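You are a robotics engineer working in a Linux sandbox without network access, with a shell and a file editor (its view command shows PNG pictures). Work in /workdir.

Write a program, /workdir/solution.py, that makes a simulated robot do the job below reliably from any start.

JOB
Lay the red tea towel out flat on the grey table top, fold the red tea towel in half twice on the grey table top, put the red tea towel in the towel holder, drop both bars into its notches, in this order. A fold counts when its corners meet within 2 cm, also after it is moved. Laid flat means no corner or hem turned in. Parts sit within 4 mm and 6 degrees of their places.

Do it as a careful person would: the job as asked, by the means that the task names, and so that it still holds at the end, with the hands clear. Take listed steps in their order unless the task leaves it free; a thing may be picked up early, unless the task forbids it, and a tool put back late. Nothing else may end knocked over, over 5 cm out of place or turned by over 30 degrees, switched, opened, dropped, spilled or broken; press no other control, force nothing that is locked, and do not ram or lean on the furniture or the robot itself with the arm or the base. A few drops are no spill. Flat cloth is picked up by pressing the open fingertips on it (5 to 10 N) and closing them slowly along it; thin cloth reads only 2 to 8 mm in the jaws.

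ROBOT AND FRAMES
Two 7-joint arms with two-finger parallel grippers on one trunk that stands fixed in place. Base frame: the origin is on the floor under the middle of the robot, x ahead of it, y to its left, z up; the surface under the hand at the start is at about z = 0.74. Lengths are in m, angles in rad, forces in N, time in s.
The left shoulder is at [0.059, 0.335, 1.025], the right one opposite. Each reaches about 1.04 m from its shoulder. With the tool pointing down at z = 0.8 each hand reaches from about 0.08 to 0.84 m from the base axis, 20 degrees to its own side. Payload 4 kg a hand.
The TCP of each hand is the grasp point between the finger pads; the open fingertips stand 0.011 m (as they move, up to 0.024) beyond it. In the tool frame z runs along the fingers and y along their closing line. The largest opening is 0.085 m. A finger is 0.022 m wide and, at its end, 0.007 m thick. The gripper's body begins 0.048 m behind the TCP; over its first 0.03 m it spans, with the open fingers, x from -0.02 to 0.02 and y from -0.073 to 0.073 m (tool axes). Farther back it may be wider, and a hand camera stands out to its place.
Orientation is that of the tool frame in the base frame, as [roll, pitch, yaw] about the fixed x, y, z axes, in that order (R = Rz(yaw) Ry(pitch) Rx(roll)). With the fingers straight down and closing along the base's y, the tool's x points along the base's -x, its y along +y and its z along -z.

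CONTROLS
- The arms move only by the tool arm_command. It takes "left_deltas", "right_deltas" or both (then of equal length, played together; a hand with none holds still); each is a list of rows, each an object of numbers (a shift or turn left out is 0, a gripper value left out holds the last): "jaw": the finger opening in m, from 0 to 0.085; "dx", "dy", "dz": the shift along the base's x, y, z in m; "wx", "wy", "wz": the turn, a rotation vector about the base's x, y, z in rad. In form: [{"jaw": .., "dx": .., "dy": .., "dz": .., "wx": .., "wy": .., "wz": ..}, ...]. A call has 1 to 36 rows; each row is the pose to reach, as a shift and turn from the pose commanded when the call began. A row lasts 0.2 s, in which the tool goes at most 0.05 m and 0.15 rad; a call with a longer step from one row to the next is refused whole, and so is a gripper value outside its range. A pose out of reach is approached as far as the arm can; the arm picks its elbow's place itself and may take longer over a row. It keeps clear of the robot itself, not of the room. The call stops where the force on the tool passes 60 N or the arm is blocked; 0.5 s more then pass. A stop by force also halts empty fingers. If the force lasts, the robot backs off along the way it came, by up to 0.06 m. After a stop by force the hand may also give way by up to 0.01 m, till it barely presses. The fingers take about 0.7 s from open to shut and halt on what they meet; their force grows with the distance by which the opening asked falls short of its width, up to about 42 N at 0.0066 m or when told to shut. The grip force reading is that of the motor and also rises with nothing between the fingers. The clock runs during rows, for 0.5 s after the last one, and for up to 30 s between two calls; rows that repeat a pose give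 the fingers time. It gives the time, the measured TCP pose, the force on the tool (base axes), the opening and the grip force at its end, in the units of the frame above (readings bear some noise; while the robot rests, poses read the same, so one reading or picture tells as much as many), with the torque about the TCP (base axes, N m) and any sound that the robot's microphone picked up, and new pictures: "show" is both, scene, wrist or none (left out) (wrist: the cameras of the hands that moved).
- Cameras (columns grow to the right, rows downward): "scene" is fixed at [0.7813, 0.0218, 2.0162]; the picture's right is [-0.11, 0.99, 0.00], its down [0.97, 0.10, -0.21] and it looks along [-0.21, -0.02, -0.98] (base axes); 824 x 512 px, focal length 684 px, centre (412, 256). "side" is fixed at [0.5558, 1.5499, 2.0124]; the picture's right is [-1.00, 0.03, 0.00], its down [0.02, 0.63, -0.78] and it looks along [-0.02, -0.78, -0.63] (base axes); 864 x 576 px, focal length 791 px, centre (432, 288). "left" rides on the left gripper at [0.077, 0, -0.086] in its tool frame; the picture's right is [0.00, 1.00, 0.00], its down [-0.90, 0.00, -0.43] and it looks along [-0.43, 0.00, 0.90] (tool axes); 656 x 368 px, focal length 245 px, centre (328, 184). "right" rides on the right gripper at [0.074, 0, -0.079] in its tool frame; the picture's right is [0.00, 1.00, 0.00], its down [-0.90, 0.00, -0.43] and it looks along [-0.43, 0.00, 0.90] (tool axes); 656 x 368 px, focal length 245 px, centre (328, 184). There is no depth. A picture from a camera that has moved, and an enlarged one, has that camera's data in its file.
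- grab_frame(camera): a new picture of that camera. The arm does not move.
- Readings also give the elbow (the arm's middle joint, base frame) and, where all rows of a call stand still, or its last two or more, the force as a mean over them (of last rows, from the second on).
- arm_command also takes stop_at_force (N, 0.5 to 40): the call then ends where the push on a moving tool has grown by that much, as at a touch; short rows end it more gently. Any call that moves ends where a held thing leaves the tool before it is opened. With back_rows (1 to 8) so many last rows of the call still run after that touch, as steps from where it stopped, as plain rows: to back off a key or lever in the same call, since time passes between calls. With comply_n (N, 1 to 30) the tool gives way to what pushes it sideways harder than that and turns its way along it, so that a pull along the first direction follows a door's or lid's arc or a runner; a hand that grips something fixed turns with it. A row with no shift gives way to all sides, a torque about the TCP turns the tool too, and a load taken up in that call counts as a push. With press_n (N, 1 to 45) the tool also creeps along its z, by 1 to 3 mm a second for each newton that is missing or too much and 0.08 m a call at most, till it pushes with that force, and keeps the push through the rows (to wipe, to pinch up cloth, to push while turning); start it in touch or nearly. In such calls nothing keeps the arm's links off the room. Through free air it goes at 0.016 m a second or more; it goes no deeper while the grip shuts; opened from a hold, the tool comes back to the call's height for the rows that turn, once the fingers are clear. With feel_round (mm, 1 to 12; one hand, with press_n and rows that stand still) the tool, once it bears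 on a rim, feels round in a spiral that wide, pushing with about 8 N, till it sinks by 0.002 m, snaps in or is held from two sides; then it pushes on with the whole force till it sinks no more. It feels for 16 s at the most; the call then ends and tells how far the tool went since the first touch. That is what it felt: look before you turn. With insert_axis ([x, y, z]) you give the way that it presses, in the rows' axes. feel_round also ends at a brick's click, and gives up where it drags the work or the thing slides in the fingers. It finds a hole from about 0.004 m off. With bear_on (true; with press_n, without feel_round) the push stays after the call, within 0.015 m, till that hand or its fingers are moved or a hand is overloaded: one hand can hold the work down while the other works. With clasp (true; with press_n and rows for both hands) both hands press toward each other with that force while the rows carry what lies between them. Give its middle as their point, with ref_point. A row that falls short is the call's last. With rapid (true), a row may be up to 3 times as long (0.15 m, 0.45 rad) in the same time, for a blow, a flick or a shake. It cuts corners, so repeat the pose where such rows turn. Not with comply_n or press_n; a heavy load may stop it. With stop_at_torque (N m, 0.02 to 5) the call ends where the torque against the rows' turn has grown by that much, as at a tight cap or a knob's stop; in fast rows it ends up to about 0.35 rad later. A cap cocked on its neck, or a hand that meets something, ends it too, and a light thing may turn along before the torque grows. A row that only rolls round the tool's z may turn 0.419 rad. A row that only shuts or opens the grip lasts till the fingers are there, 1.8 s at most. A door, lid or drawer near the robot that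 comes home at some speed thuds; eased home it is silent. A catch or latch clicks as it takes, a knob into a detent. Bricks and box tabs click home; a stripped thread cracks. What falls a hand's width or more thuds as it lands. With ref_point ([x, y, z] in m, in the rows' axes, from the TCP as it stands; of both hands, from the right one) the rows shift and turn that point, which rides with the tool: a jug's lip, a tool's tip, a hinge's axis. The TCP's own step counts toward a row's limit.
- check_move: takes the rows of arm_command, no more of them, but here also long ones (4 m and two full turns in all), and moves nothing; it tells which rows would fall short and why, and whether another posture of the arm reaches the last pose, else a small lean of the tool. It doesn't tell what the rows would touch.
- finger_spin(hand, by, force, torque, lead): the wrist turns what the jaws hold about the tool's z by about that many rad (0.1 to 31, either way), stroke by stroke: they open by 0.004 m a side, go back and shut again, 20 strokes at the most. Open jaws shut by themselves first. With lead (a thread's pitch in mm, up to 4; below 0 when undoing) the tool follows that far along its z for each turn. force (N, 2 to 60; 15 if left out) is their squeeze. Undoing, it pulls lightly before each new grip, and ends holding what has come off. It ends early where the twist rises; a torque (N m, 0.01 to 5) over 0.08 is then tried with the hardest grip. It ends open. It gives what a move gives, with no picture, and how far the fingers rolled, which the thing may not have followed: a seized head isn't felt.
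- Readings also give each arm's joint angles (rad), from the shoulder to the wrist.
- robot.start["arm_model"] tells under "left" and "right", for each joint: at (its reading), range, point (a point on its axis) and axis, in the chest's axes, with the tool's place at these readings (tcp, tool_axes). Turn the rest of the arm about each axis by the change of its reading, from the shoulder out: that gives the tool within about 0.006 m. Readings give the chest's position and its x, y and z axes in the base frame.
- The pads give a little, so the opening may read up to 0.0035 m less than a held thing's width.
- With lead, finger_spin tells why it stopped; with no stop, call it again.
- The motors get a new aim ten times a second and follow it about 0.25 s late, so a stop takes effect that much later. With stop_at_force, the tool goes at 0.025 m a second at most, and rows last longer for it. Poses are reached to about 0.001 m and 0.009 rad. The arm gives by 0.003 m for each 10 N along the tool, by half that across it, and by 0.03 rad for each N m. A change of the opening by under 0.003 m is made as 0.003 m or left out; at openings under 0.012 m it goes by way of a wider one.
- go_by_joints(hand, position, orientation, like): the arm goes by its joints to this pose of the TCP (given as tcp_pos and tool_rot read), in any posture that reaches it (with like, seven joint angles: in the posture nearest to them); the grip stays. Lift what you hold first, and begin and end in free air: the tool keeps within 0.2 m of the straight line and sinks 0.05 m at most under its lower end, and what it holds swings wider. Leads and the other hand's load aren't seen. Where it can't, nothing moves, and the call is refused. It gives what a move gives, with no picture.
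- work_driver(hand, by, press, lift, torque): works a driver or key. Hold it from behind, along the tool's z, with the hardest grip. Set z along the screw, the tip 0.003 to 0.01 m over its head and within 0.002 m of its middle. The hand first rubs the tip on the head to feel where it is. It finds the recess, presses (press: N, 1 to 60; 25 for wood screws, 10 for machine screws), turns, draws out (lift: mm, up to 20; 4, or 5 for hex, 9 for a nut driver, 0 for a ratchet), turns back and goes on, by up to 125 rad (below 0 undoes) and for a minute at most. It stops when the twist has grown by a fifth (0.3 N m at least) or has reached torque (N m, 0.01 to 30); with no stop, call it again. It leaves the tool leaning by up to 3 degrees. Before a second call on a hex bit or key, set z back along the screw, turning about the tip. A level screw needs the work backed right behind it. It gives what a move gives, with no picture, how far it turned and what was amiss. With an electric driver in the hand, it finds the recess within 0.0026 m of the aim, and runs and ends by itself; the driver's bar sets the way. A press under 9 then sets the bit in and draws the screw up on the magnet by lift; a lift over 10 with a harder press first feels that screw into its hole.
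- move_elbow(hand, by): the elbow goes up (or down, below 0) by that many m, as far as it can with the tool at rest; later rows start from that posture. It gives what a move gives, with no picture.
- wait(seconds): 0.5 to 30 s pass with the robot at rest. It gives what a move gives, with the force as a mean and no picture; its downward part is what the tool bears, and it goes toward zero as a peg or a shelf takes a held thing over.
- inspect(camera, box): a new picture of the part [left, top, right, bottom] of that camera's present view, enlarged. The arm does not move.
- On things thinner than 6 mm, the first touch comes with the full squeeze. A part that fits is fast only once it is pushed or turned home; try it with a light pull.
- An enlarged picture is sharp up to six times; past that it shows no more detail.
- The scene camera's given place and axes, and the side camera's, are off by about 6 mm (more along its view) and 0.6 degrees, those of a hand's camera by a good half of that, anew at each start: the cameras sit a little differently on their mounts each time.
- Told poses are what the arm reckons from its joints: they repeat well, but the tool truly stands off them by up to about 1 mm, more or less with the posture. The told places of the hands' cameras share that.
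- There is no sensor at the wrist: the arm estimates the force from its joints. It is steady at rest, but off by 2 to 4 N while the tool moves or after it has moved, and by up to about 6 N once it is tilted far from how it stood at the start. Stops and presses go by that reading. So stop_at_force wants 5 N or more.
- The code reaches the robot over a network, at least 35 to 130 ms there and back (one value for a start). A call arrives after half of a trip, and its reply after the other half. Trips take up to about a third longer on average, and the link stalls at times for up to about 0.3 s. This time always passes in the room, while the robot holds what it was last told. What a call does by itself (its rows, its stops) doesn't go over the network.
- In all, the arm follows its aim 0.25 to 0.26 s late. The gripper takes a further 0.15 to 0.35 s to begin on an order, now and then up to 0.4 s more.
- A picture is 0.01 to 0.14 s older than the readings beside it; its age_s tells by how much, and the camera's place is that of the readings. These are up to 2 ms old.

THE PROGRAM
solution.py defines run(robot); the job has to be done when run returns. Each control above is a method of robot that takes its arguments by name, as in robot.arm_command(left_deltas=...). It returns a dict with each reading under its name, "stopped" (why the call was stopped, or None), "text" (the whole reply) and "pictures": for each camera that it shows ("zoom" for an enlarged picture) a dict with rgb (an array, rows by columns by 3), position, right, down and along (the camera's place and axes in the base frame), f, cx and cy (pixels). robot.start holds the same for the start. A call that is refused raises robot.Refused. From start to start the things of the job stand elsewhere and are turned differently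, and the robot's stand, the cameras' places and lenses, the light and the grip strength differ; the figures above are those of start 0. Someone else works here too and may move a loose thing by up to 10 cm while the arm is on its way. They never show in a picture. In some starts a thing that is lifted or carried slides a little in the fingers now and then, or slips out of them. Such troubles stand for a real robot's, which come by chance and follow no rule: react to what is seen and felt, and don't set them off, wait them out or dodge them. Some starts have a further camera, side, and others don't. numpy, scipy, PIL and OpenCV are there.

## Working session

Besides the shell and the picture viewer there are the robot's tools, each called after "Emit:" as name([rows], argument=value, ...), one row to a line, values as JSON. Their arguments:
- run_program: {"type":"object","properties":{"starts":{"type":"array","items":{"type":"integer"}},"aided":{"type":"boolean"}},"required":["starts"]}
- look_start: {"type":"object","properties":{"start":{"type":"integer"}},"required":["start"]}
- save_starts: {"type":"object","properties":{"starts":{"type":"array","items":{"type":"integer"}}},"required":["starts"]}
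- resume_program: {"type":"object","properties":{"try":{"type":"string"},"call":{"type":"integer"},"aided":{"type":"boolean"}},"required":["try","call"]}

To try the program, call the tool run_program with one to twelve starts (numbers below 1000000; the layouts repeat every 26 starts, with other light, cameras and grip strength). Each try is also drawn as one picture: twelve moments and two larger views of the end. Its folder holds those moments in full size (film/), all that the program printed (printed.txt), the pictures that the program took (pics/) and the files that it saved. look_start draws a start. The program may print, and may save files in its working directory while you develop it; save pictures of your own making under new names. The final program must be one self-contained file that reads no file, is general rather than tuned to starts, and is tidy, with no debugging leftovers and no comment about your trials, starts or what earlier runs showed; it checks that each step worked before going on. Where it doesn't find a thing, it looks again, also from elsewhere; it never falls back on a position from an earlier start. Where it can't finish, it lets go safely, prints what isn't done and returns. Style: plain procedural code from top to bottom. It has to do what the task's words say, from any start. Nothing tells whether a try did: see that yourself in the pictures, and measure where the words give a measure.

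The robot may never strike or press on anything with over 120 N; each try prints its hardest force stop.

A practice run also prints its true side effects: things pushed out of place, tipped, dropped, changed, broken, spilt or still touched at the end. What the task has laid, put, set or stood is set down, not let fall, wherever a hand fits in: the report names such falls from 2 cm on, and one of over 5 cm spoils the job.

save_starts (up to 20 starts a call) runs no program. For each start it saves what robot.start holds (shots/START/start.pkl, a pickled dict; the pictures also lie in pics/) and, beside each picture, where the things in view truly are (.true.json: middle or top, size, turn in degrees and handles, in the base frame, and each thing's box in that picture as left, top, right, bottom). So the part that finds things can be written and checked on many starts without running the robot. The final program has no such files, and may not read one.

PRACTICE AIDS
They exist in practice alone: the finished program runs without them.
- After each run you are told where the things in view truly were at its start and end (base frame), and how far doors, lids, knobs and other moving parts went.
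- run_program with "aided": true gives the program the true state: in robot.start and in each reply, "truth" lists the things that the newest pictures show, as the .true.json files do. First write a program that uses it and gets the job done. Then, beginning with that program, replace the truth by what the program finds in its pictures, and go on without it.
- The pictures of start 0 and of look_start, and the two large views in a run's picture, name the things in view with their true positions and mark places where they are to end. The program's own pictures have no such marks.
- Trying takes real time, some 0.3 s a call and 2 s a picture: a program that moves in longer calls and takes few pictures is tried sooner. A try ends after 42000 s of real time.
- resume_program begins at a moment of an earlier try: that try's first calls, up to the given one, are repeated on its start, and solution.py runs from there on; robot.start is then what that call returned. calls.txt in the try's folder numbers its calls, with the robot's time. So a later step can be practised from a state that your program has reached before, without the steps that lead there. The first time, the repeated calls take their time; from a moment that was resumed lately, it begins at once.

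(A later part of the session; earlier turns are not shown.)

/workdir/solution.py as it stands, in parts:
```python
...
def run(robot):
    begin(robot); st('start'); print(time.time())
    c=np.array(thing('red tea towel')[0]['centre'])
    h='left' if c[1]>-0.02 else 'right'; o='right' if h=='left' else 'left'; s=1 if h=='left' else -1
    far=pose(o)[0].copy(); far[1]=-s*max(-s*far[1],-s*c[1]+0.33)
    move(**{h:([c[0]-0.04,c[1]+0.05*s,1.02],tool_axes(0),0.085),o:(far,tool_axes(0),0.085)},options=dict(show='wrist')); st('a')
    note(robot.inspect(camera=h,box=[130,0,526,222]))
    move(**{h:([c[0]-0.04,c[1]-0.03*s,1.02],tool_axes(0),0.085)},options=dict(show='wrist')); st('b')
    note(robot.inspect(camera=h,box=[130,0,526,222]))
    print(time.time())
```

```bash
cd /workdir; cat > core.py <<'E'
import math

import cv2
import numpy as np
from scipy import ndimage
from scipy.spatial.transform import Rotation

HANDS = ("left", "right")
OTHER = {"left": "right", "right": "left"}
SIDE = {"left": 1.0, "right": -1.0}
SHOULDER = {"left": np.array([0.06, 0.333, 1.025]), "right": np.array([0.06, -0.333, 1.025])}
UPPER_ARM, FOREARM, WRIST_TO_TIP, TCP_TO_TIP = 0.4208, 0.3143, 0.3335, 0.024
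DOWN = np.diag([-1.0, 1.0, -1.0])
UP = np.array([0.0, 0.0, 1.0])
TOP = 0.74
LONG, SHORT = 0.50, 0.30
S = {}


class Trouble(Exception):
    """The job cannot go on."""


# ---------------------------------------------------------------- geometry

def norm(v):
    return float(np.linalg.norm(v))


def unit(v):
    v = np.asarray(v, float)
    return v / (norm(v) + 1e-12)


def along(angle):
    return np.array([math.cos(angle), math.sin(angle)])


def heading(v):
    return math.atan2(v[1], v[0])


def across(v):
    return np.array([-v[1], v[0]])


def wrap(angle, period=2 * math.pi):
    return (angle + period / 2) % period - period / 2


def at(xy, height):
    """The point that lies so high over the table top."""
    return np.array([xy[0], xy[1], TOP + height])


def turn(vector):
    return Rotation.from_rotvec(vector).as_matrix()


def turn_vector(matrix):
    return Rotation.from_matrix(matrix).as_rotvec()


def tool_axes(yaw, lean):
    """Fingers down, turned by yaw (0: camera toward the robot), then leant so that they point along lean."""
    return turn([lean[1], -lean[0], 0.0]) @ turn([0.0, 0.0, yaw]) @ DOWN


# ---------------------------------------------------------------- reach

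def posture(hand, tip, axes):
    """Shoulder-to-wrist distance, wrist bend and wrist roll, with the elbow up."""
    z = axes[:, 2]
    wrist = tip - WRIST_TO_TIP * z - SHOULDER[hand]
    span = norm(wrist)
    rise = math.acos(np.clip((UPPER_ARM ** 2 + span ** 2 - FOREARM ** 2) / (2 * UPPER_ARM * span), -1, 1))
    out = wrist / span
    elbow = UPPER_ARM * (math.cos(rise) * out + math.sin(rise) * unit(UP - out[2] * out))
    forearm = unit(wrist - elbow)
    front = unit(forearm - (forearm @ z) * z)
    return span, math.acos(np.clip(forearm @ z, -1, 1)), math.atan2(np.cross(axes[:, 0], front) @ z, front @ axes[:, 0])


def reach_lean(hand, tip, lean=(0.0, 0.0), way=None, most=1.6):
    """The lean nearest to the wished one, changed along way, with which the arm reaches tip; None if none does."""
    outward = unit((tip - SHOULDER[hand])[:2])
    way = outward if way is None else way * np.sign(way @ outward + 1e-9)
    lean = np.asarray(lean, float)
    sign = -1.0 if posture(hand, tip, tool_axes(0.0, lean))[0] < 0.275 else 1.0
    for extra in np.arange(0.0, most, 0.02):
        span, bend, _ = posture(hand, tip, tool_axes(0.0, lean + sign * extra * way))
        if 0.275 <= span <= 0.712 and bend <= 1.9:
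            return lean + sign * extra * way
    return None


def yaw_room(hand, tip, yaw):
    """How far the last joint stays from its ends."""
    return math.pi - abs(yaw - heading(tip - SHOULDER[hand]) - math.pi)


def pick_yaw(hand, tip, closing, near=None, then=()):
    """A yaw that shuts the fingers along closing and leaves room for the later (tip, turn) pairs."""
    near = S[hand]["yaw"] if near is None else near
    first = wrap(heading(closing) - math.pi / 2, math.pi)

    def cost(yaw):
        room = min([yaw_room(hand, tip, yaw)] + [yaw_room(hand, p, yaw + by) for p, by in then])
        return abs(yaw - near) + 40 * max(0.0, 0.3 - room)

    return min((first + k * math.pi for k in range(-1, 4)), key=cost)


# ---------------------------------------------------------------- moving

def note(reply):
    if "left_tcp_pos" in reply:
        S["now"] = reply
    if "truth" in reply:
        S["truth"] = reply["truth"]
    return reply


def tool_pose(hand):
    now = S["now"]
    return np.array(now[hand + "_tcp_pos"], float), Rotation.from_euler("xyz", now[hand + "_tool_rot"]).as_matrix()


def tip_of(hand):
    tcp, axes = tool_pose(hand)
    return tcp + TCP_TO_TIP * axes[:, 2]


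def width(hand):
    return S["now"][hand + "_width"]


def force(hand):
    return np.array(S["now"][hand + "_contact_force"])


def read_hand(hand):
    """Takes the hand's place, yaw and lean from the readings; the yaw's winding comes from the last joint."""
    axes = tool_pose(hand)[1]
    lean = unit(axes[:2, 2]) * math.acos(np.clip(-axes[2, 2], -1, 1))
    yaw = heading(tool_axes(0.0, lean).T @ axes[:, 1] * [-1, 1, 1]) - math.pi / 2
    about = heading(tip_of(hand) - SHOULDER[hand]) + math.pi - SIDE[hand] * S["now"][hand + "_joint angles"][6]
    about = S[hand]["yaw"] if hand in S else about
    S[hand] = {"tip": tip_of(hand), "yaw": about + wrap(yaw - about), "lean": lean, "jaw": S.get(hand, {}).get("jaw")}


def play(paths, **options):
    """Plays lists of hand states, one for each row, in as many calls as it takes."""
    count = len(next(iter(paths.values())))
    size = math.ceil(count / math.ceil(count / 36))
    for first in range(0, count, size):
        rows = {}
        for hand, path in paths.items():
            tcp, axes = tool_pose(hand)
            rows[hand + "_deltas"] = []
            for state in path[first:first + size]:
                aim = tool_axes(state["yaw"], state["lean"])
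                step = np.r_[state["tip"] - TCP_TO_TIP * aim[:, 2] - tcp, turn_vector(aim @ axes.T)]
                row = dict(zip(("dx", "dy", "dz", "wx", "wy", "wz"), map(float, step)))
                if state["jaw"] is not None:
                    row["jaw"] = float(state["jaw"])
                rows[hand + "_deltas"].append(row)
        last = first + size >= count
        reply = note(S["robot"].arm_command(**rows, **{k: v for k, v in options.items() if last or k != "show"}))
        for hand, path in paths.items():
            S[hand] = dict(path[min(first + size, count) - 1])
            miss = norm(tip_of(hand) - S[hand]["tip"])
            if miss > 0.008 or reply["stopped"]:
                log("   off", hand, round(miss, 4), reply["stopped"], [x for x in reply["text"].split("\n") if "short" in x])
            read_hand(hand)
        if reply["stopped"]:
            break
    return reply


def between(hand, a, b, part):
    state = {k: a[k] + (b[k] - a[k]) * part for k in ("tip", "yaw", "lean")}
    lean = reach_lean(hand, state["tip"], state["lean"])
    state["lean"] = state["lean"] if lean is None else lean
    state["jaw"] = b["jaw"]
    return state


def row_load(a, b, speed):
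    """The step from one hand state to the next, as a part of what one row may hold."""
    ra, rb = tool_axes(a["yaw"], a["lean"]), tool_axes(b["yaw"], b["lean"])
    shift = norm(b["tip"] - a["tip"] - TCP_TO_TIP * (rb[:, 2] - ra[:, 2]))
    return max(shift / (0.2 * speed), norm(turn_vector(rb @ ra.T)) / 0.14)


def move(goals, speed=0.23, hold=0, **options):
    """Moves the hands together through their lists of goals (tip, yaw, lean, jaw; what is left out stays)."""
    goals = {h: g if isinstance(g, list) else [g] for h, g in goals.items()}
    ends = {h: dict(S[h]) for h in goals}
    paths = {h: [dict(S[h])] for h in goals}
    for leg in range(max(len(g) for g in goals.values())):
        starts = ends
        ends = {h: {**starts[h], **(g[leg] if leg < len(g) else {})} for h, g in goals.items()}
        for end in ends.values():
            end["tip"], end["lean"] = np.asarray(end["tip"], float), np.asarray(end["lean"], float)
        parts = np.linspace(0.0, 1.0, 13)
        fine = {h: [paths[h][-1]] + [between(h, starts[h], ends[h], p) for p in parts[1:]] for h in goals}
        loads = np.max([[row_load(a, b, speed) for a, b in zip(f, f[1:])] for f in fine.values()], axis=0)
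        total = np.r_[0.0, np.cumsum(loads + 1e-6)]
        for place in np.interp(np.linspace(0.0, total[-1], math.ceil(total[-1]) + 1)[1:], total, range(13)):
            i = min(int(place), 11)
            for h, f in fine.items():
                state = {k: f[i][k] + (f[i + 1][k] - f[i][k]) * (place - i) for k in ("tip", "yaw", "lean")}
                paths[h].append({**state, "jaw": ends[h]["jaw"]})
    return play({h: p[1:] + [p[-1]] * hold for h, p in paths.items()}, **options)


# ---------------------------------------------------------------- seeing

def project(pic, points):
    d = np.asarray(points, float) - pic["position"]
    depth = np.maximum(d @ pic["along"], 1e-6)
    return np.stack([pic["cx"] + pic["f"] * (d @ pic["right"]) / depth, pic["cy"] + pic["f"] * (d @ pic["down"]) / depth], -1)


def on_plane(pic, pixels, z):
    px = np.asarray(pixels, float)
    ray = pic["along"] + ((px[..., :1] - pic["cx"]) * pic["right"] + (px[..., 1:] - pic["cy"]) * pic["down"]) / pic["f"]
    return pic["position"] + ray * (z - pic["position"][2]) / ray[..., 2:]


def disc(radius):
    return cv2.getStructuringElement(cv2.MORPH_ELLIPSE, (2 * radius + 1, 2 * radius + 1))


def from_above(pic, low, high, height, cell):
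    """The picture redrawn on a level plane (rows along x, columns along y), and where it has something to show."""
    x, y = np.meshgrid(np.arange(low[0], high[0], cell), np.arange(low[1], high[1], cell), indexing="ij")
    px = (project(pic, np.stack([x, y, np.full_like(x, TOP + height)], -1)) - 0.5).astype(np.float32)
    rows, cols = pic["rgb"].shape[:2]
    shown = (px[..., 0] > 0) & (px[..., 0] < cols - 1) & (px[..., 1] > 0) & (px[..., 1] < rows - 1)
    return cv2.remap(np.ascontiguousarray(pic["rgb"]), px[..., 0], px[..., 1], cv2.INTER_LINEAR).astype(np.float32), shown


def tints(rgb, shown):
    """Redness, yellowness and brightness as logarithms, each against the grey of the table."""
    r, g, b = np.moveaxis(np.log(rgb + 6.0), -1, 0)
    red, yellow, light = r - g, g - b, g
    grey = shown & (red < 0.24) & (yellow < 0.3) & (light > np.percentile(light[shown], 90) - 0.7)
    if grey.sum() < 50:
        grey = shown
    return [c - np.median(c[grey]) for c in (red, yellow, light)]


def cloth_view(pics, low, high, height=0.002, cell=0.001):
    """The towel seen from above in one or more pictures: its mask, its outline, and where nothing is known."""
    best = None
    for pic in pics:
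        rgb, shown = from_above(pic, low, high, height, cell)
        if shown.sum() < 500:
            continue
        red, yellow, light = tints(cv2.GaussianBlur(rgb, (0, 0), 0.8), shown)
        dark = ((light < -0.75) & (red < 0.3)).astype(np.uint8)
        dark = cv2.dilate(cv2.morphologyEx(cv2.morphologyEx(dark, cv2.MORPH_OPEN, disc(4)), cv2.MORPH_CLOSE, disc(12)), disc(3))
        x, y = np.ogrid[low[0]:high[0]:cell, low[1]:high[1]:cell]
        range_ = np.sqrt((x - pic["position"][0]) ** 2 + (y - pic["position"][1]) ** 2 + (pic["position"][2] - TOP) ** 2)
        layer = np.dstack([np.where(shown & (dark == 0), 1.0 / range_, 0.0), red, yellow, light, rgb])
        best = layer if best is None else np.where(layer[..., :1] > best[..., :1], layer, best)
    if best is None:
        return None
    known, red, yellow, light = best[..., 0] > 0, best[..., 1], best[..., 2], best[..., 3]
    strong = (known & (red > 0.5) & (yellow < 0.3 * red)).astype(np.uint8)
    strong = cv2.morphologyEx(strong, cv2.MORPH_OPEN, disc(2))
    pale = known & (red > 0.085) & (yellow < 0.6 * red + 0.06) & (cv2.dilate(strong, disc(13)) > 0)
    mask = cv2.morphologyEx(((strong > 0) | pale).astype(np.uint8), cv2.MORPH_OPEN, disc(1))
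    mask = cv2.morphologyEx(mask, cv2.MORPH_CLOSE, disc(6))
    contours = cv2.findContours(mask, cv2.RETR_EXTERNAL, cv2.CHAIN_APPROX_NONE)[0]
    contour = max(contours, key=cv2.contourArea, default=None)
    if contour is None or cv2.contourArea(contour) * cell ** 2 < 0.0006:
        return None
    mask = cv2.drawContours(np.zeros_like(mask), [contour], -1, 1, -1)
    cells = contour[:, 0, ::-1]
    edge = cv2.erode(np.pad(known, 1).astype(np.uint8), disc(5))[1:-1, 1:-1][cells[:, 0], cells[:, 1]] > 0
    ring = ndimage.gaussian_filter1d(cells * cell + low, 1.5, axis=0, mode="wrap")
    run = np.r_[0.0, np.cumsum(np.linalg.norm(np.diff(ring, axis=0), axis=1))]
    even = np.arange(0.0, run[-1], 0.001)
    outline = np.stack([np.interp(even, run, ring[:, k]) for k in (0, 1)], -1)
    free = np.interp(even, run, edge.astype(float)) > 0.99
    if np.sum(outline[:, 0] * np.roll(outline[:, 1], -1) - outline[:, 1] * np.roll(outline[:, 0], -1)) < 0:
        outline, free = outline[::-1], free[::-1]
    return {"mask": mask, "known": known, "outline": outline, "free": free, "low": np.array(low), "cell": cell, "rgb": best[..., 4:],
            "red": red, "area": mask.sum() * cell ** 2, "middle": np.array(ndimage.center_of_mass(mask)) * cell + low}


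def fit_line(points):
    """A point, the direction from the first point to the last, and the scatter about the line."""
    middle = points.mean(0)
    way = np.linalg.svd(points - middle, full_matrices=False)[2][0]
    way = way * np.sign(way @ (points[-1] - points[0]) + 1e-12)
    return middle, way, float(np.std((points - middle) @ across(way)))


def crossing(p, u, q, v):
    return p + u * ((q - p) @ across(v)) / (u @ across(v) + 1e-12)


def find_tips(view, arm=45):
    """The pointed places of the outline, with the two edges that leave each."""
    line, count = view["outline"], len(view["outline"])
    ahead, behind = np.roll(line, -22, 0) - line, line - np.roll(line, 22, 0)
    bend = np.arctan2(behind[:, 0] * ahead[:, 1] - behind[:, 1] * ahead[:, 0], np.sum(ahead * behind, 1))
    tips = []
    for i in np.flatnonzero((bend > 0.8) & (bend == ndimage.maximum_filter1d(bend, 41, mode="wrap"))):
        if not view["free"][(i + np.arange(-20, 21)) % count].all():
            continue
        (p, u, su), (q, v, sv) = (fit_line(line[(i + s * np.arange(10, arm)) % count]) for s in (1, -1))
        angle = math.acos(np.clip(u @ v, -1, 1))
        point = crossing(p, u, q, v) if 0.9 < angle < 2.3 else line[i]
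        blunt = float(np.min(np.linalg.norm(line - point, axis=1)))
        tips.append({"point": point if blunt < 0.012 else line[i], "edges": (u, v), "angle": angle, "rough": max(su, sv), "blunt": blunt,
                     "inward": unit(unit(p - line[i]) + unit(q - line[i])), "index": i})
    return tips
E
cat > dev.py <<'E'
import time, pickle, os, re
T0=time.time()
START=int(re.search(r'start(\d+)',os.getcwd()).group(1)) if 'start' in os.getcwd() else -1
def log(*a):
    with open('log.txt','a') as f: print(*[np.round(x,3).tolist() if isinstance(x,np.ndarray) else round(x,4) if isinstance(x,float) else x for x in a],file=f)
def begin(robot):
    S['robot']=robot; note(robot.start)
    for h in HANDS: read_hand(h)
    S['cams']=dict(robot.start.get('pictures') or {})
def cam(name):
    if name not in S['cams']:
        S['cams'][name]=note(S['robot'].grab_frame(camera=name))['pictures'][name]
    return S['cams'][name]
def thing(name,key=None):
    return [t for t in S['truth'] if t['name']==name and (key is None or key in t)]
def tc(): return np.array(thing('red tea towel')[0]['own_corners'])
def st(tag):
    n=S['now']; t=thing('red tea towel') if 'truth' in S else None
    log(f"[{tag}] t={n['time_s']} real={time.time()-T0:.0f}", *(f"{h[0]}:{np.round(tip_of(h),3).tolist()} y{math.degrees(S[h]['yaw']):.0f} w={n[h+'_width']} F={n[h+'_contact_force']}" for h in HANDS))
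    if t: log('      ',t[0]['own_corners'],t[0]['lies_open'],t[0]['top_z'], {k:v for k,v in t[0].items() if k not in ('name','centre','corners','top_z','own_corners','lies_open','box')} or '')
NS=[0]
def keep(tag,rgb):
    NS[0]+=1; cv2.imwrite(f'v{NS[0]:02d}_{tag}.jpg',np.clip(rgb,0,255).astype(np.uint8)[...,::-1],[cv2.IMWRITE_JPEG_QUALITY,90])
def zoom(name,c,r,tag=None):
    if name=='side' and 'side' not in S['cams']: name='scene'
    pic=cam(name); u=project(pic,c); k=pic['f']*r/((np.array(c)-pic['position'])@pic['along']); h,w=pic['rgb'].shape[:2]
    b=[max(0,u[0]-k*w/h),max(0,u[1]-k),min(w,u[0]+k*w/h),min(h,u[1]+k)]
    try: p=note(S['robot'].inspect(camera=name,box=[int(x) for x in b]))['pictures']['zoom']
    except Exception as e: log('zoom failed',e); return None
    if tag: keep(tag,p['rgb'])
    return p
def snap(name,tag=None):
    p=note(S['robot'].grab_frame(camera=name))['pictures'][name]
    if tag: keep(tag,p['rgb'])
    return p
def draw(view,tips=(),marks=()):
    im=np.ascontiguousarray(np.clip(view['rgb'],0,255).astype(np.uint8)); im[~view['known']]//=3
    P=lambda p:tuple(int(round(x)) for x in ((np.asarray(p)[:2]-view['low'])/view['cell'])[::-1])
    for p,f in zip(view['outline'][::2],view['free'][::2]): cv2.circle(im,P(p),0,(0,255,0) if f else (255,0,255))
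    for t in tips:
        for e in t['edges']: cv2.line(im,P(t['point']),P(t['point']+0.03*e),(0,0,255),1)
        cv2.putText(im,f"{math.degrees(t['angle']):.0f} r{t['rough']*1000:.1f} b{t['blunt']*1000:.0f}",P(t['point']),0,0.4,(255,255,0),1)
    for m in marks: cv2.circle(im,P(m),4,(0,255,255),1)
    return im
def show(tag,view,tips=(),marks=(),pics=None):
    if view is None: log('no view',tag); return
    if 'truth' in S and thing('red tea towel'): marks=list(marks)+list(tc())
    keep(tag,draw(view,tips,marks))
    if pics: pickle.dump((pics,S.get('truth')),open(f'v{NS[0]:02d}_{tag}.pkl','wb'))
E
cat > /tmp/a.py <<'E'
import json,pickle,time
exec(open('core.py').read()); exec(open('dev.py').read())
ims=[]
for s in range(20):
    d=pickle.load(open(f'shots/{s}/start.pkl','rb'))
    t=json.load(open(f'shots/{s}/pics/000_scene.true.json'))['things'][0]
    c=np.array(t['centre'][:2]); t0=time.time()
    v=cloth_view([d['pictures']['scene']] if s%2 else [d['pictures']['left'],d['pictures']['right']],c-0.19,c+0.1901)
    if v is None: ims.append(np.zeros((381,381,3),np.uint8)); continue
    tips=find_tips(v); ims.append(draw(v,tips,t['own_corners']))
    S.clear(); S['now']=d; read_hand('left'); read_hand('right')
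    if s<6: print(s,round(time.time()-t0,2),[(round(S[h]['yaw'],2),np.round(posture(h,tip_of(h),tool_pose(h)[1]),2),d[h+'_joint angles'][5:]) for h in HANDS])
cv2.imwrite('/tmp/m.png',np.vstack([np.hstack(ims[i:i+5]) for i in range(0,15,5)])[...,::-1])
E
python3 /tmp/a.py
```

```text
0 0.1 [(0.0, array([ 0.56,  1.48, -2.7 ]), [1.522, 2.426]), (6.28, array([0.52, 1.27, 2.97]), [1.325, 2.641])]
1 0.03 [(0.0, array([ 0.58,  1.4 , -2.28]), [1.401, 2.32]), (0.0, array([ 0.56,  1.32, -1.89]), [1.346, -1.698])]
2 0.07 [(0.0, array([ 0.69,  1.73, -2.52]), [1.724, 2.485]), (0.0, array([ 0.58,  1.54, -2.63]), [1.574, -2.37])]
3 0.03 [(0.0, array([ 0.62,  1.59, -2.28]), [1.59, 2.283]), (0.0, array([ 0.58,  1.33, -2.64]), [1.368, -2.409])]
4 0.05 [(-0.0, array([ 0.6 ,  1.53, -2.31]), [1.529, 2.314]), (0.0, array([ 0.58,  1.38, -2.54]), [1.407, -2.347])]
5 0.03 [(0.0, array([ 0.57,  1.45, -2.63]), [1.461, 2.52]), (6.28, array([0.53, 1.38, 2.74]), [1.405, 2.525])]
```

View /tmp/m.png

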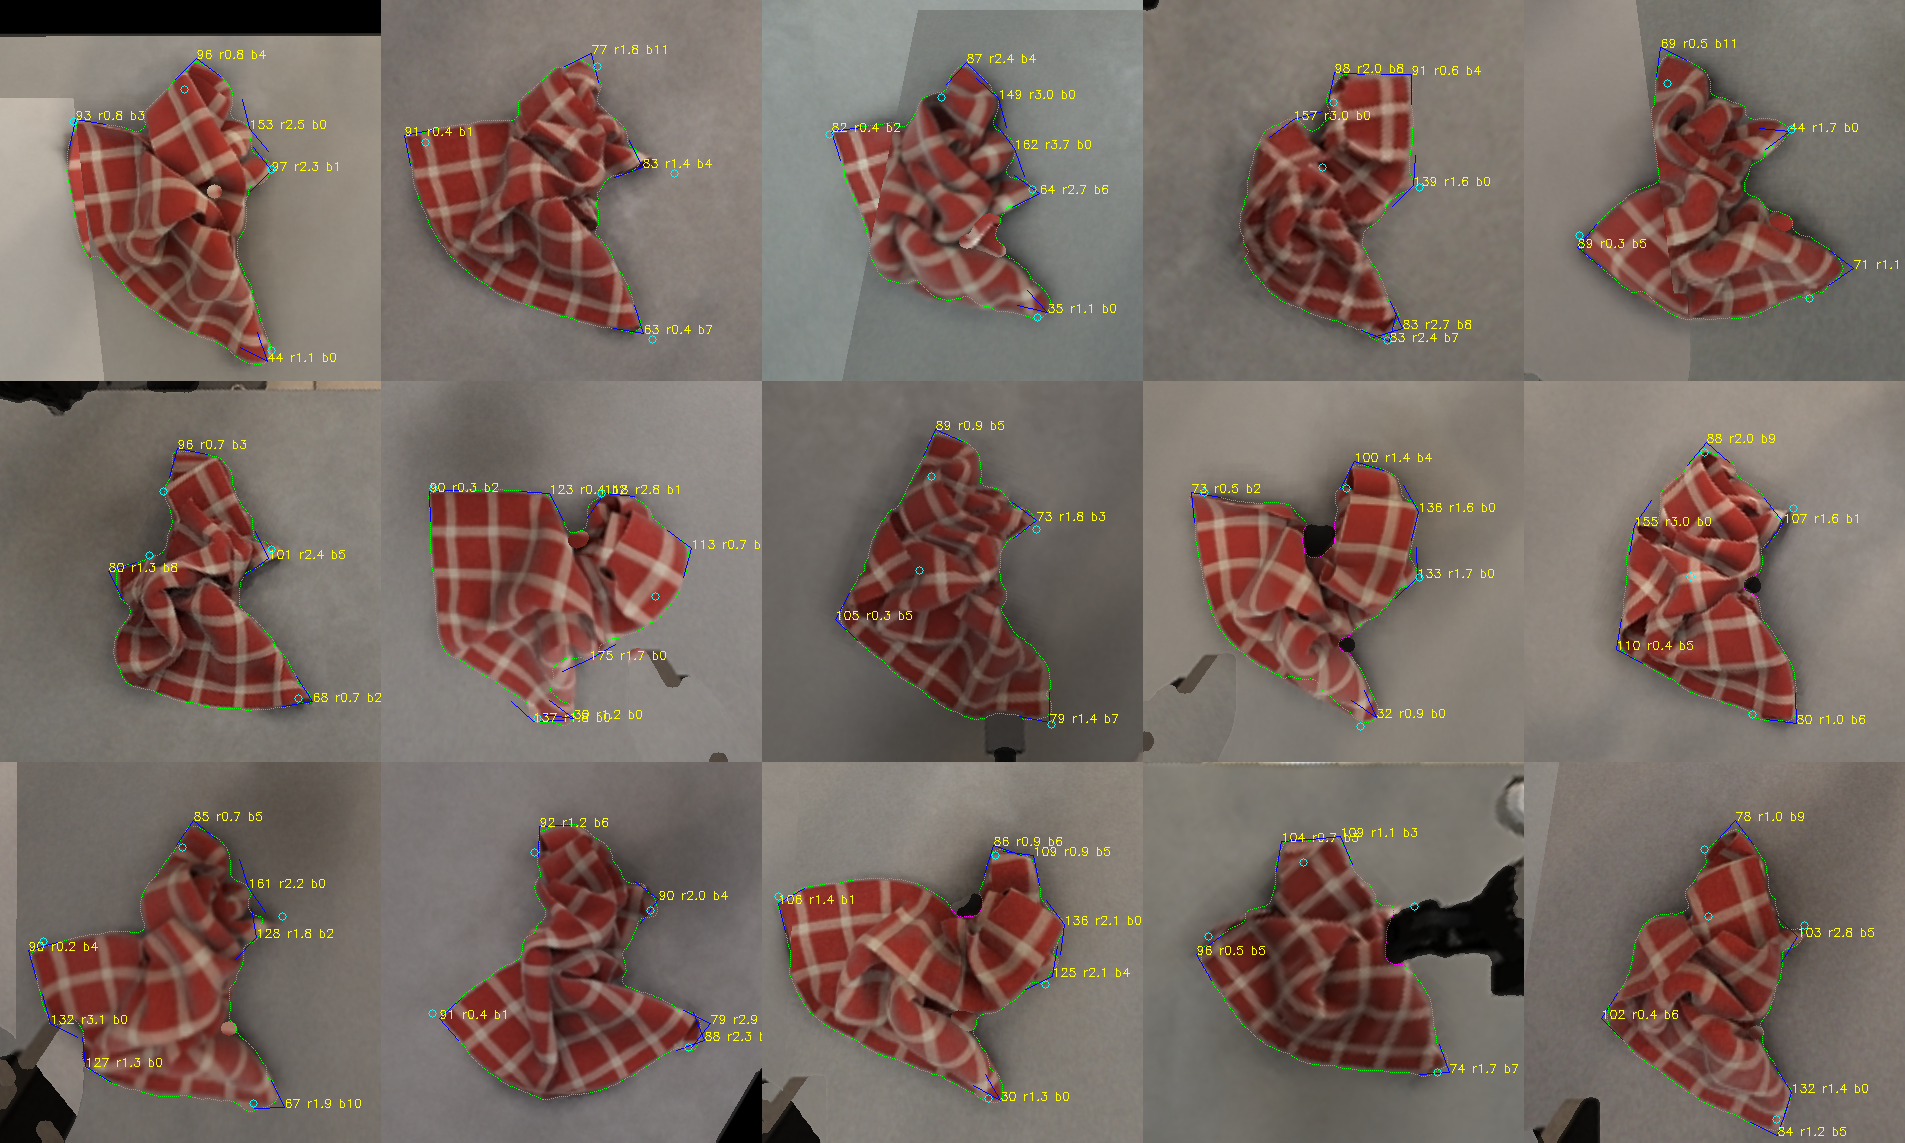

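```bash
cd /workdir; python3 - <<'E'
s=open('core.py').read()
s=s.replace('''        dark = ((light < -0.75) & (red < 0.3)).astype(np.uint8)
        dark = cv2.dilate(cv2.morphologyEx(cv2.morphologyEx(dark, cv2.MORPH_OPEN, disc(4)), cv2.MORPH_CLOSE, disc(12)), disc(3))
''','''        dark = ((light < -0.8) & (red < 0.25)).astype(np.uint8)
        dark = cv2.dilate(cv2.morphologyEx(dark, cv2.MORPH_OPEN, disc(9)), disc(5))
''')
s=s.replace('''    return cv2.remap(np.asc''','''    if pic.get("wrist"):
        u, v = (px[..., 0] - pic["cx"]) / pic["f"], (px[..., 1] - pic["cy"]) / pic["f"]
        shown &= (v < 0.07) | (np.abs(u) > 0.45 + 1.3 * (v - 0.07))
    return cv2.remap(np.asc''')
s=s.replace('''    if "truth" in reply:
''','''    for name, pic in (reply.get("pictures") or {}).items():
        pic["wrist"] = name in HANDS
    if "truth" in reply:
''')
open('core.py','w').write(s)
E
cat > cloth.py <<'E'
# ---------------------------------------------------------------- handling cloth

def finger_short(jaw):
    """How far the open fingertips stay behind the place of the shut ones."""
    return 0.013 * (jaw / 0.085) ** 2.3


def level_lean(hand, tip, yaw):
    """A lean about the closing line that reaches tip, so that both fingertips meet the table together."""
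    return reach_lean(hand, tip, way=along(yaw), most=0.62)


def camera_over(hand, xy, yaw, height, ahead=0.0):
    """The goal from which the hand's camera sees xy in the free part of its picture."""
    return {"tip": at(xy + along(yaw) * (0.077 - ahead), height), "yaw": yaw, "lean": (0.0, 0.0)}


def pinch(jobs, rows=5, push=7):
    """Lowers open fingers to the table, presses, and shuts them along the cloth. A job is (xy, yaw, gap)."""
    goals = {}
    for hand, (xy, yaw, gap) in jobs.items():
        lean = level_lean(hand, at(xy, 0.0), yaw)
        lean = reach_lean(hand, at(xy, 0.0)) if lean is None else lean
        low = 0.005 - finger_short(gap) + 0.011 * math.sin(norm(lean))
        goals[hand] = [{"tip": at(xy, 0.05), "yaw": yaw, "lean": lean, "jaw": gap}, {"tip": at(xy, 0.018)}, {"tip": at(xy, low)}]
    move(goals, speed=0.15)
    paths = {h: [{**S[h], "jaw": jobs[h][2] * k} for k in [1.0] * 4 + list(np.linspace(1, 0, rows + 1)[1:]) + [0.0]] for h in jobs}
    return play(paths, press_n=push, show="wrist")


def pull_taut(most, hand="left", by=6):
    """Draws one hand away from the other until the cloth pulls; gives the span."""
    way = unit(S[hand]["tip"] - S[OTHER[hand]]["tip"])
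    goal = S[OTHER[hand]]["tip"] + way * most
    reply = move({hand: {"tip": goal}}, speed=0.05, stop_at_force=by)
    return norm(tip_of("left") - tip_of("right")), bool(reply["stopped"])
E
cat > solution.py <<'E'
for f in ('core','cloth','dev'): exec(open(f'/workdir/{f}.py').read())
V={3:(0.025,0.02),5:(0.035,0.03),7:(0.045,0.04),9:(0.025,0.03),11:(0.035,0.04),18:(0.045,0.02)}
def near_tip(view,xy,r=0.05):
    tips=find_tips(view); t=min(tips,key=lambda t:norm(t['point']-xy),default=None)
    return t if t is not None and norm(t['point']-xy)<r else None
def refine(h,t,yaw,tag):
    r=move({h:{**camera_over(h,t['point'],yaw,0.11,0.03),'jaw':0.06}},show='wrist'); pic=r['pictures'][h]
    v=cloth_view([pic],t['point']-0.13,t['point']+0.13); show(tag,v,find_tips(v) if v else (),pics=[pic])
    return (near_tip(v,t['point']) if v else None) or t
def run(robot):
    begin(robot); st('start'); sc,sb=V[START]
    tb=np.array(thing('grey table top')[0]['top']); near=tb[0]-0.345; y0=tb[1]+0.183; x0=max(near+0.05,0.40)
    c=np.array(thing('red tea towel')[0]['centre'][:2])
    h='left' if c[1]>-0.03 else 'right'; o=OTHER[h]; s=SIDE[h]
    r=move({h:{**camera_over(h,c,math.pi,0.3,0.07),'jaw':0.06},o:{'tip':at([0.5,c[1]-s*0.33],0.3),'yaw':math.pi,'jaw':0.06}},show='wrist'); st('survey')
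    pic=r['pictures'][h]; v=cloth_view([pic],c-0.25,c+0.25); tips=find_tips(v); show('survey',v,tips,pics=[pic])
    t=max(tips,key=lambda t:norm(t['point']-v['middle'])-20*t['rough'])
    closing=t['inward']
    for k in np.linspace(0,1,7):
        tang=across(unit(t['point']-SHOULDER[h][:2])); tang*=np.sign(tang@t['inward'])
        closing=unit(t['inward']*(1-k)+tang*k); yaw=pick_yaw(h,at(t['point'],0),closing)
        if level_lean(h,at(t['point'],0),yaw) is not None: break
    t=refine(h,t,yaw,'P')
    r=pinch({h:(t['point']+t['inward']*0.018,yaw,0.055)}); keep('Pshut',r['pictures'][h]['rgb']); st('P shut')
    H=np.array([x0+0.15,y0-s*0.10]); out=unit(H-SHOULDER[h][:2])
    move({h:[{'tip':at(t['point']*0.8+H*0.2,0.2),'lean':(0,0)},{'tip':at(H+0.08*out,0.64),'yaw':heading(out)+math.pi,'lean':out*1.0}],o:[{'tip':at([0.5,H[1]-s*0.3],0.25)}]},hold=2); st('hang')
    zoom('side',at(H,0.3),0.4,'hang')
    r=move({h:[{'tip':at(H+0.06*out,0.6)},{'tip':at([H[0]+0.03,y0+s*0.27],0.33),'lean':(0,0),'yaw':math.pi}],o:[{},camera_over(o,H+[0.03,s*0.08],math.pi,0.27,0.07)]},show='wrist'); st('strip')
    pic=r['pictures'][o]; v=cloth_view([pic],H-0.3,H+0.3); tips=find_tips(v); show('strip',v,tips,pics=[pic])
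    t=max(tips,key=lambda t:norm(t['point']-S[h]['tip'][:2]))
    yaw=pick_yaw(o,at(t['point'],0),t['inward']); t=refine(o,t,yaw,'C'); yaw=pick_yaw(o,at(t['point'],0),t['inward'])
    r=pinch({o:(t['point']+t['inward']*(sc-0.012)/2,yaw,sc+0.012)}); keep('Cshut',r['pictures'][o]['rgb']); st('C shut')
    X=x0+0.07
    r=move({o:[{'tip':at(t['point'],0.1),'lean':(0,0)},{'tip':at([X,y0-s*0.22],0.33),'yaw':pick_yaw(o,at([X,y0-s*0.22],0.3),[0,1])}],h:[{},{'tip':at([X,y0+s*0.22],0.33)}]},show='wrist'); st('diag up')
    keep('Cheld',r['pictures'][o]['rgb'])
    d,ok=pull_taut(0.62,o); log('span',d,ok); st('taut')
    zoom('side',at([X,y0],0.2),0.35,'diag')
    d-=0.012
    g=lambda k,x,z:{'tip':at([x,y0+SIDE[k]*d/2],z)}
    r=move({k:[g(k,X-0.03,0.3),g(k,X+0.25,0.03)] for k in HANDS}); st('two peak')
    Cp=S[o]['tip'][:2]
    mid=np.array([X+0.1,y0+s*0.05])
    r=move({h:[{'jaw':0.06},{},{},{'tip':S[h]['tip']+[0,s*0.02,0.08]},camera_over(h,mid,math.pi,0.33,0.08)]},show='wrist'); st('let go P')
    pic=r['pictures'][h]; v=cloth_view([pic],np.array([near,y0-0.36]),np.array([near+0.6,y0+0.36])); tips=find_tips(v); show('peaks',v,tips,pics=[pic])
    c=tc(); iC=np.argmin(np.linalg.norm(c[:,:2]-Cp,axis=1)); B=c[3-iC][:2]
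    t=near_tip(v,B,0.08); log('B',B,t)
    def edge_job(t):
        toC=unit(Cp-t['point']); e1,e2=sorted(t['edges'],key=lambda e:-e@toC); n=across(e1)*np.sign(across(e1)@e2)
        by=wrap(heading([0,-s])-heading(e1))
        return t['point']+e1*0.016+n*(sb-0.012)/2, pick_yaw(h,at(t['point'],0),n,near=math.pi-s*math.pi/2-by),by
    p,yaw,by=edge_job(t); t=refine(h,t,yaw,'B'); p,yaw,by=edge_job(t)
    r=pinch({h:(p,yaw,sb+0.012)}); keep('Bshut',r['pictures'][h]['rgb']); st('B shut')
    X=x0+0.02; d=0.42
    r=move({h:[{'tip':at(p,0.1),'lean':(0,0)},{**g(h,X,0.36),'yaw':yaw+by}],o:[{'tip':at(Cp,0.1)},g(o,X,0.36)]},show='wrist'); st('edge up')
    d,ok=pull_taut(0.54,o); log('span',d,ok); st('taut')
    for k in HANDS: snap(k,'held'+k)
    zoom('side',at([X,y0],0.2),0.35,'edge')
    d-=0.008
    move({k:[g(k,X-0.04,0.33),g(k,X+0.28,0.03),g(k,X+0.33,0.01)] for k in HANDS}); st('laid')
    move({k:[{'jaw':0.03},{},{},g(k,X+0.37,0.008),g(k,X+0.37,0.1)] for k in HANDS},speed=0.12); st('let go')
    r=move({k:{**camera_over(k,np.array([X+0.15,y0+SIDE[k]*0.17]),math.pi,0.33,0.08)} for k in HANDS},show='wrist'); st('end')
    pics=[r['pictures'][k] for k in HANDS]; v=cloth_view(pics,np.array([near,y0-0.36]),np.array([near+0.6,y0+0.36])); show('flat',v,find_tips(v),pics=pics)
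E
```

```text
(no output)
```

Emit:
run_program(starts=[3,5,7,9,11,18], aided=true)

```text
start 3: the program ran to its end; ended at 93 s after 26 calls; force stops 0; side effects: none; picture: runs/005_start3/film.png
truly, at the start (base frame, m): red tea towel middle [0.623, -0.325, 0.766], its own corners [[0.62, -0.239, 0.751], [0.535, -0.325, 0.745], [0.6, -0.336, 0.793], [0.773, -0.271, 0.741]], 16% lying open; grey table top top [0.678, -0.424, 0.74], turned -90.0 degrees; towel holder top [0.618, -0.724, 0.748], turned -90.0 degrees; dark wooden bar middle [0.367, -0.697, 0.751], turned 178.0 degrees; dark wooden bar middle [0.454, -0.747, 0.751], turned -176.0 degrees; towel holder middle [0.618, -0.724, 0.77], turned -90.0 degrees; scrap dish middle [0.443, 0.184, 0.751], turned -90.0 degrees
truly, at the end (base frame, m): red tea towel middle [0.587, -0.515, 0.759], its own corners [[0.444, -0.503, 0.742], [0.71, -0.47, 0.748], [0.514, -0.465, 0.741], [0.608, -0.365, 0.751]], 30% lying open; grey table top top [0.678, -0.424, 0.74], turned -90.0 degrees; towel holder top [0.618, -0.724, 0.748], turned -90.0 degrees; dark wooden bar middle [0.367, -0.697, 0.751], turned 178.0 degrees; dark wooden bar middle [0.454, -0.747, 0.751], turned -176.0 degrees; tap handle middle [0.528, 0.324, 0.892], turned -90.0 degrees; scrap dish middle [0.443, 0.184, 0.751], turned -90.0 degrees

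start 5: the program ran to its end; ended at 74 s after 26 calls; force stops 0; side effects: none; picture: runs/005_start5/film.png
truly, at the start (base frame, m): red tea towel middle [0.52, 0.228, 0.767], its own corners [[0.498, 0.309, 0.741], [0.44, 0.201, 0.742], [0.504, 0.187, 0.786], [0.647, 0.336, 0.749]], 17% lying open; grey table top top [0.678, 0.026, 0.74], turned -90.0 degrees; towel holder top [0.618, -0.274, 0.748], turned -90.0 degrees; dark wooden bar middle [0.394, -0.242, 0.751], turned 178.0 degrees; dark wooden bar middle [0.445, -0.279, 0.751], turned 179.0 degrees; towel holder middle [0.618, -0.274, 0.77], turned -90.0 degrees
truly, at the end (base frame, m): red tea towel middle [0.71, 0.255, 0.748], its own corners [[0.588, 0.262, 0.741], [0.784, 0.023, 0.743], [0.751, 0.425, 0.743], [0.55, 0.466, 0.741]], 40% lying open; grey table top top [0.678, 0.026, 0.74], turned -90.0 degrees; towel holder top [0.618, -0.274, 0.748], turned -90.0 degrees; dark wooden bar middle [0.394, -0.242, 0.751], turned 178.0 degrees; dark wooden bar middle [0.445, -0.279, 0.751], turned 179.0 degrees; tap handle middle [0.528, 0.774, 0.892], turned -90.0 degrees

start 7: the program crashed; ended at 48 s after 15 calls; force stops 0; side effects: red towel is still touched; picture: runs/005_start7/film.png
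truly, at the start (base frame, m): red tea towel middle [0.447, -0.008, 0.765], its own corners [[0.405, 0.076, 0.741], [0.352, -0.029, 0.741], [0.446, -0.041, 0.786], [0.6, 0.091, 0.743]], 21% lying open; grey table top top [0.578, -0.174, 0.74], turned -90.0 degrees; towel holder top [0.518, -0.474, 0.748], turned -90.0 degrees; dark wooden bar middle [0.271, -0.492, 0.751], turned -179.0 degrees; dark wooden bar middle [0.327, -0.404, 0.751], turned -176.0 degrees; towel holder middle [0.518, -0.474, 0.77], turned -90.0 degrees
truly, at the end (base frame, m): red tea towel middle [0.715, -0.045, 0.752], its own corners [[0.757, -0.116, 0.77], [0.736, 0.17, 0.775], [0.511, -0.084, 0.741], [0.693, -0.209, 0.766]], 39% lying open; grey table top top [0.578, -0.174, 0.74], turned -90.0 degrees; towel holder top [0.518, -0.474, 0.748], turned -90.0 degrees; dark wooden bar middle [0.271, -0.492, 0.751], turned -179.0 degrees; dark wooden bar middle [0.327, -0.404, 0.751], turned -176.0 degrees; towel holder middle [0.518, -0.474, 0.77], turned -90.0 degrees
Traceback (most recent call last):
  File "solution.py", line 51, in run
    p,yaw,by=edge_job(t); t=refine(h,t,yaw,'B'); p,yaw,by=edge_job(t)
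             ~~~~~~~~^^^
  File "solution.py", line 48, in edge_job
    toC=unit(Cp-t['point']); e1,e2=sorted(t['edges'],key=lambda e:-e@toC); n=across(e1)*np.sign(across(e1)@e2)
                ~^^^^^^^^^
TypeError: 'NoneType' object is not subscriptable

start 9: the program crashed; ended at 45 s after 15 calls; force stops 0; side effects: red towel is still touched; picture: runs/005_start9/film.png
truly, at the start (base frame, m): red tea towel middle [0.598, -0.181, 0.764], its own corners [[0.535, -0.102, 0.742], [0.479, -0.191, 0.741], [0.603, -0.205, 0.793], [0.741, -0.143, 0.741]], 18% lying open; grey table top top [0.728, -0.324, 0.74], turned -90.0 degrees; towel holder top [0.668, -0.624, 0.748], turned -90.0 degrees; dark wooden bar middle [0.426, -0.622, 0.751], turned -179.0 degrees; dark wooden bar middle [0.494, -0.623, 0.751], turned -176.0 degrees; towel holder middle [0.668, -0.624, 0.77], turned -90.0 degrees
truly, at the end (base frame, m): red tea towel middle [0.707, -0.134, 0.75], its own corners [[0.661, -0.047, 0.754], [0.762, -0.313, 0.768], [0.626, -0.084, 0.747], [0.759, 0.105, 0.755]], 32% lying open; grey table top top [0.728, -0.324, 0.74], turned -90.0 degrees; towel holder top [0.668, -0.624, 0.748], turned -90.0 degrees; dark wooden bar middle [0.426, -0.622, 0.751], turned -179.0 degrees; dark wooden bar middle [0.494, -0.623, 0.751], turned -176.0 degrees; scrap dish middle [0.493, 0.284, 0.751], turned -90.0 degrees; leaflet middle [0.897, 0.424, 0.873], turned -90.0 degrees; ribbed cover nut middle [0.618, 0.424, 0.852], turned -90.0 degrees; tap handle middle [0.579, 0.424, 0.892], turned -90.0 degrees
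Traceback (most recent call last):
  File "solution.py", line 51, in run
    p,yaw,by=edge_job(t); t=refine(h,t,yaw,'B'); p,yaw,by=edge_job(t)
             ~~~~~~~~^^^
  File "solution.py", line 48, in edge_job
    toC=unit(Cp-t['point']); e1,e2=sorted(t['edges'],key=lambda e:-e@toC); n=across(e1)*np.sign(across(e1)@e2)
                ~^^^^^^^^^
TypeError: 'NoneType' object is not subscriptable

start 11: the program ran to its end; ended at 78 s after 26 calls; force stops 0; side effects: none; picture: runs/005_start11/film.png
truly, at the start (base frame, m): red tea towel middle [0.568, -0.104, 0.767], its own corners [[0.526, -0.025, 0.742], [0.468, -0.141, 0.744], [0.629, -0.243, 0.741], [0.663, 0.013, 0.741]], 20% lying open; grey table top top [0.678, -0.324, 0.74], turned -90.0 degrees; towel holder top [0.618, -0.624, 0.748], turned -90.0 degrees; dark wooden bar middle [0.376, -0.602, 0.751], turned 172.0 degrees; dark wooden bar middle [0.454, -0.64, 0.751], turned -178.0 degrees; towel holder middle [0.618, -0.624, 0.77], turned -90.0 degrees
truly, at the end (base frame, m): red tea towel middle [0.639, -0.116, 0.743], its own corners [[0.752, -0.384, 0.75], [0.433, -0.329, 0.741], [0.533, 0.156, 0.741], [0.779, 0.104, 0.746]], 83% lying open; grey table top top [0.678, -0.324, 0.74], turned -90.0 degrees; towel holder top [0.618, -0.624, 0.748], turned -90.0 degrees; dark wooden bar middle [0.376, -0.602, 0.751], turned 172.0 degrees; dark wooden bar middle [0.454, -0.64, 0.751], turned -178.0 degrees; tap handle middle [0.529, 0.424, 0.892], turned -90.0 degrees

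start 18: the program crashed; ended at 58 s after 15 calls; force stops 0; side effects: none; picture: runs/005_start18/film.png
truly, at the start (base frame, m): red tea towel middle [0.668, 0.224, 0.764], its own corners [[0.637, 0.311, 0.741], [0.563, 0.198, 0.741], [0.614, 0.089, 0.749], [0.753, 0.318, 0.746]], 20% lying open; grey table top top [0.778, 0.026, 0.74], turned -90.0 degrees; towel holder top [0.718, -0.274, 0.748], turned -90.0 degrees; dark wooden bar middle [0.472, -0.304, 0.751], turned 178.0 degrees; dark wooden bar middle [0.541, -0.281, 0.751], turned -172.0 degrees
truly, at the end (base frame, m): red tea towel middle [0.641, 0.384, 0.75], its own corners [[0.685, 0.127, 0.742], [0.542, 0.28, 0.741], [0.825, 0.487, 0.75], [0.642, 0.524, 0.741]], 31% lying open; grey table top top [0.778, 0.026, 0.74], turned -90.0 degrees; towel holder top [0.718, -0.274, 0.748], turned -90.0 degrees; dark wooden bar middle [0.472, -0.304, 0.751], turned 178.0 degrees; dark wooden bar middle [0.541, -0.281, 0.751], turned -172.0 degrees; towel holder middle [0.718, -0.274, 0.77], turned -90.0 degrees
Traceback (most recent call last):
  File "solution.py", line 51, in run
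    p,yaw,by=edge_job(t); t=refine(h,t,yaw,'B'); p,yaw,by=edge_job(t)
             ~~~~~~~~^^^
  File "solution.py", line 48, in edge_job
    toC=unit(Cp-t['point']); e1,e2=sorted(t['edges'],key=lambda e:-e@toC); n=across(e1)*np.sign(across(e1)@e2)
                ~^^^^^^^^^
TypeError: 'NoneType' object is not subscriptable
```

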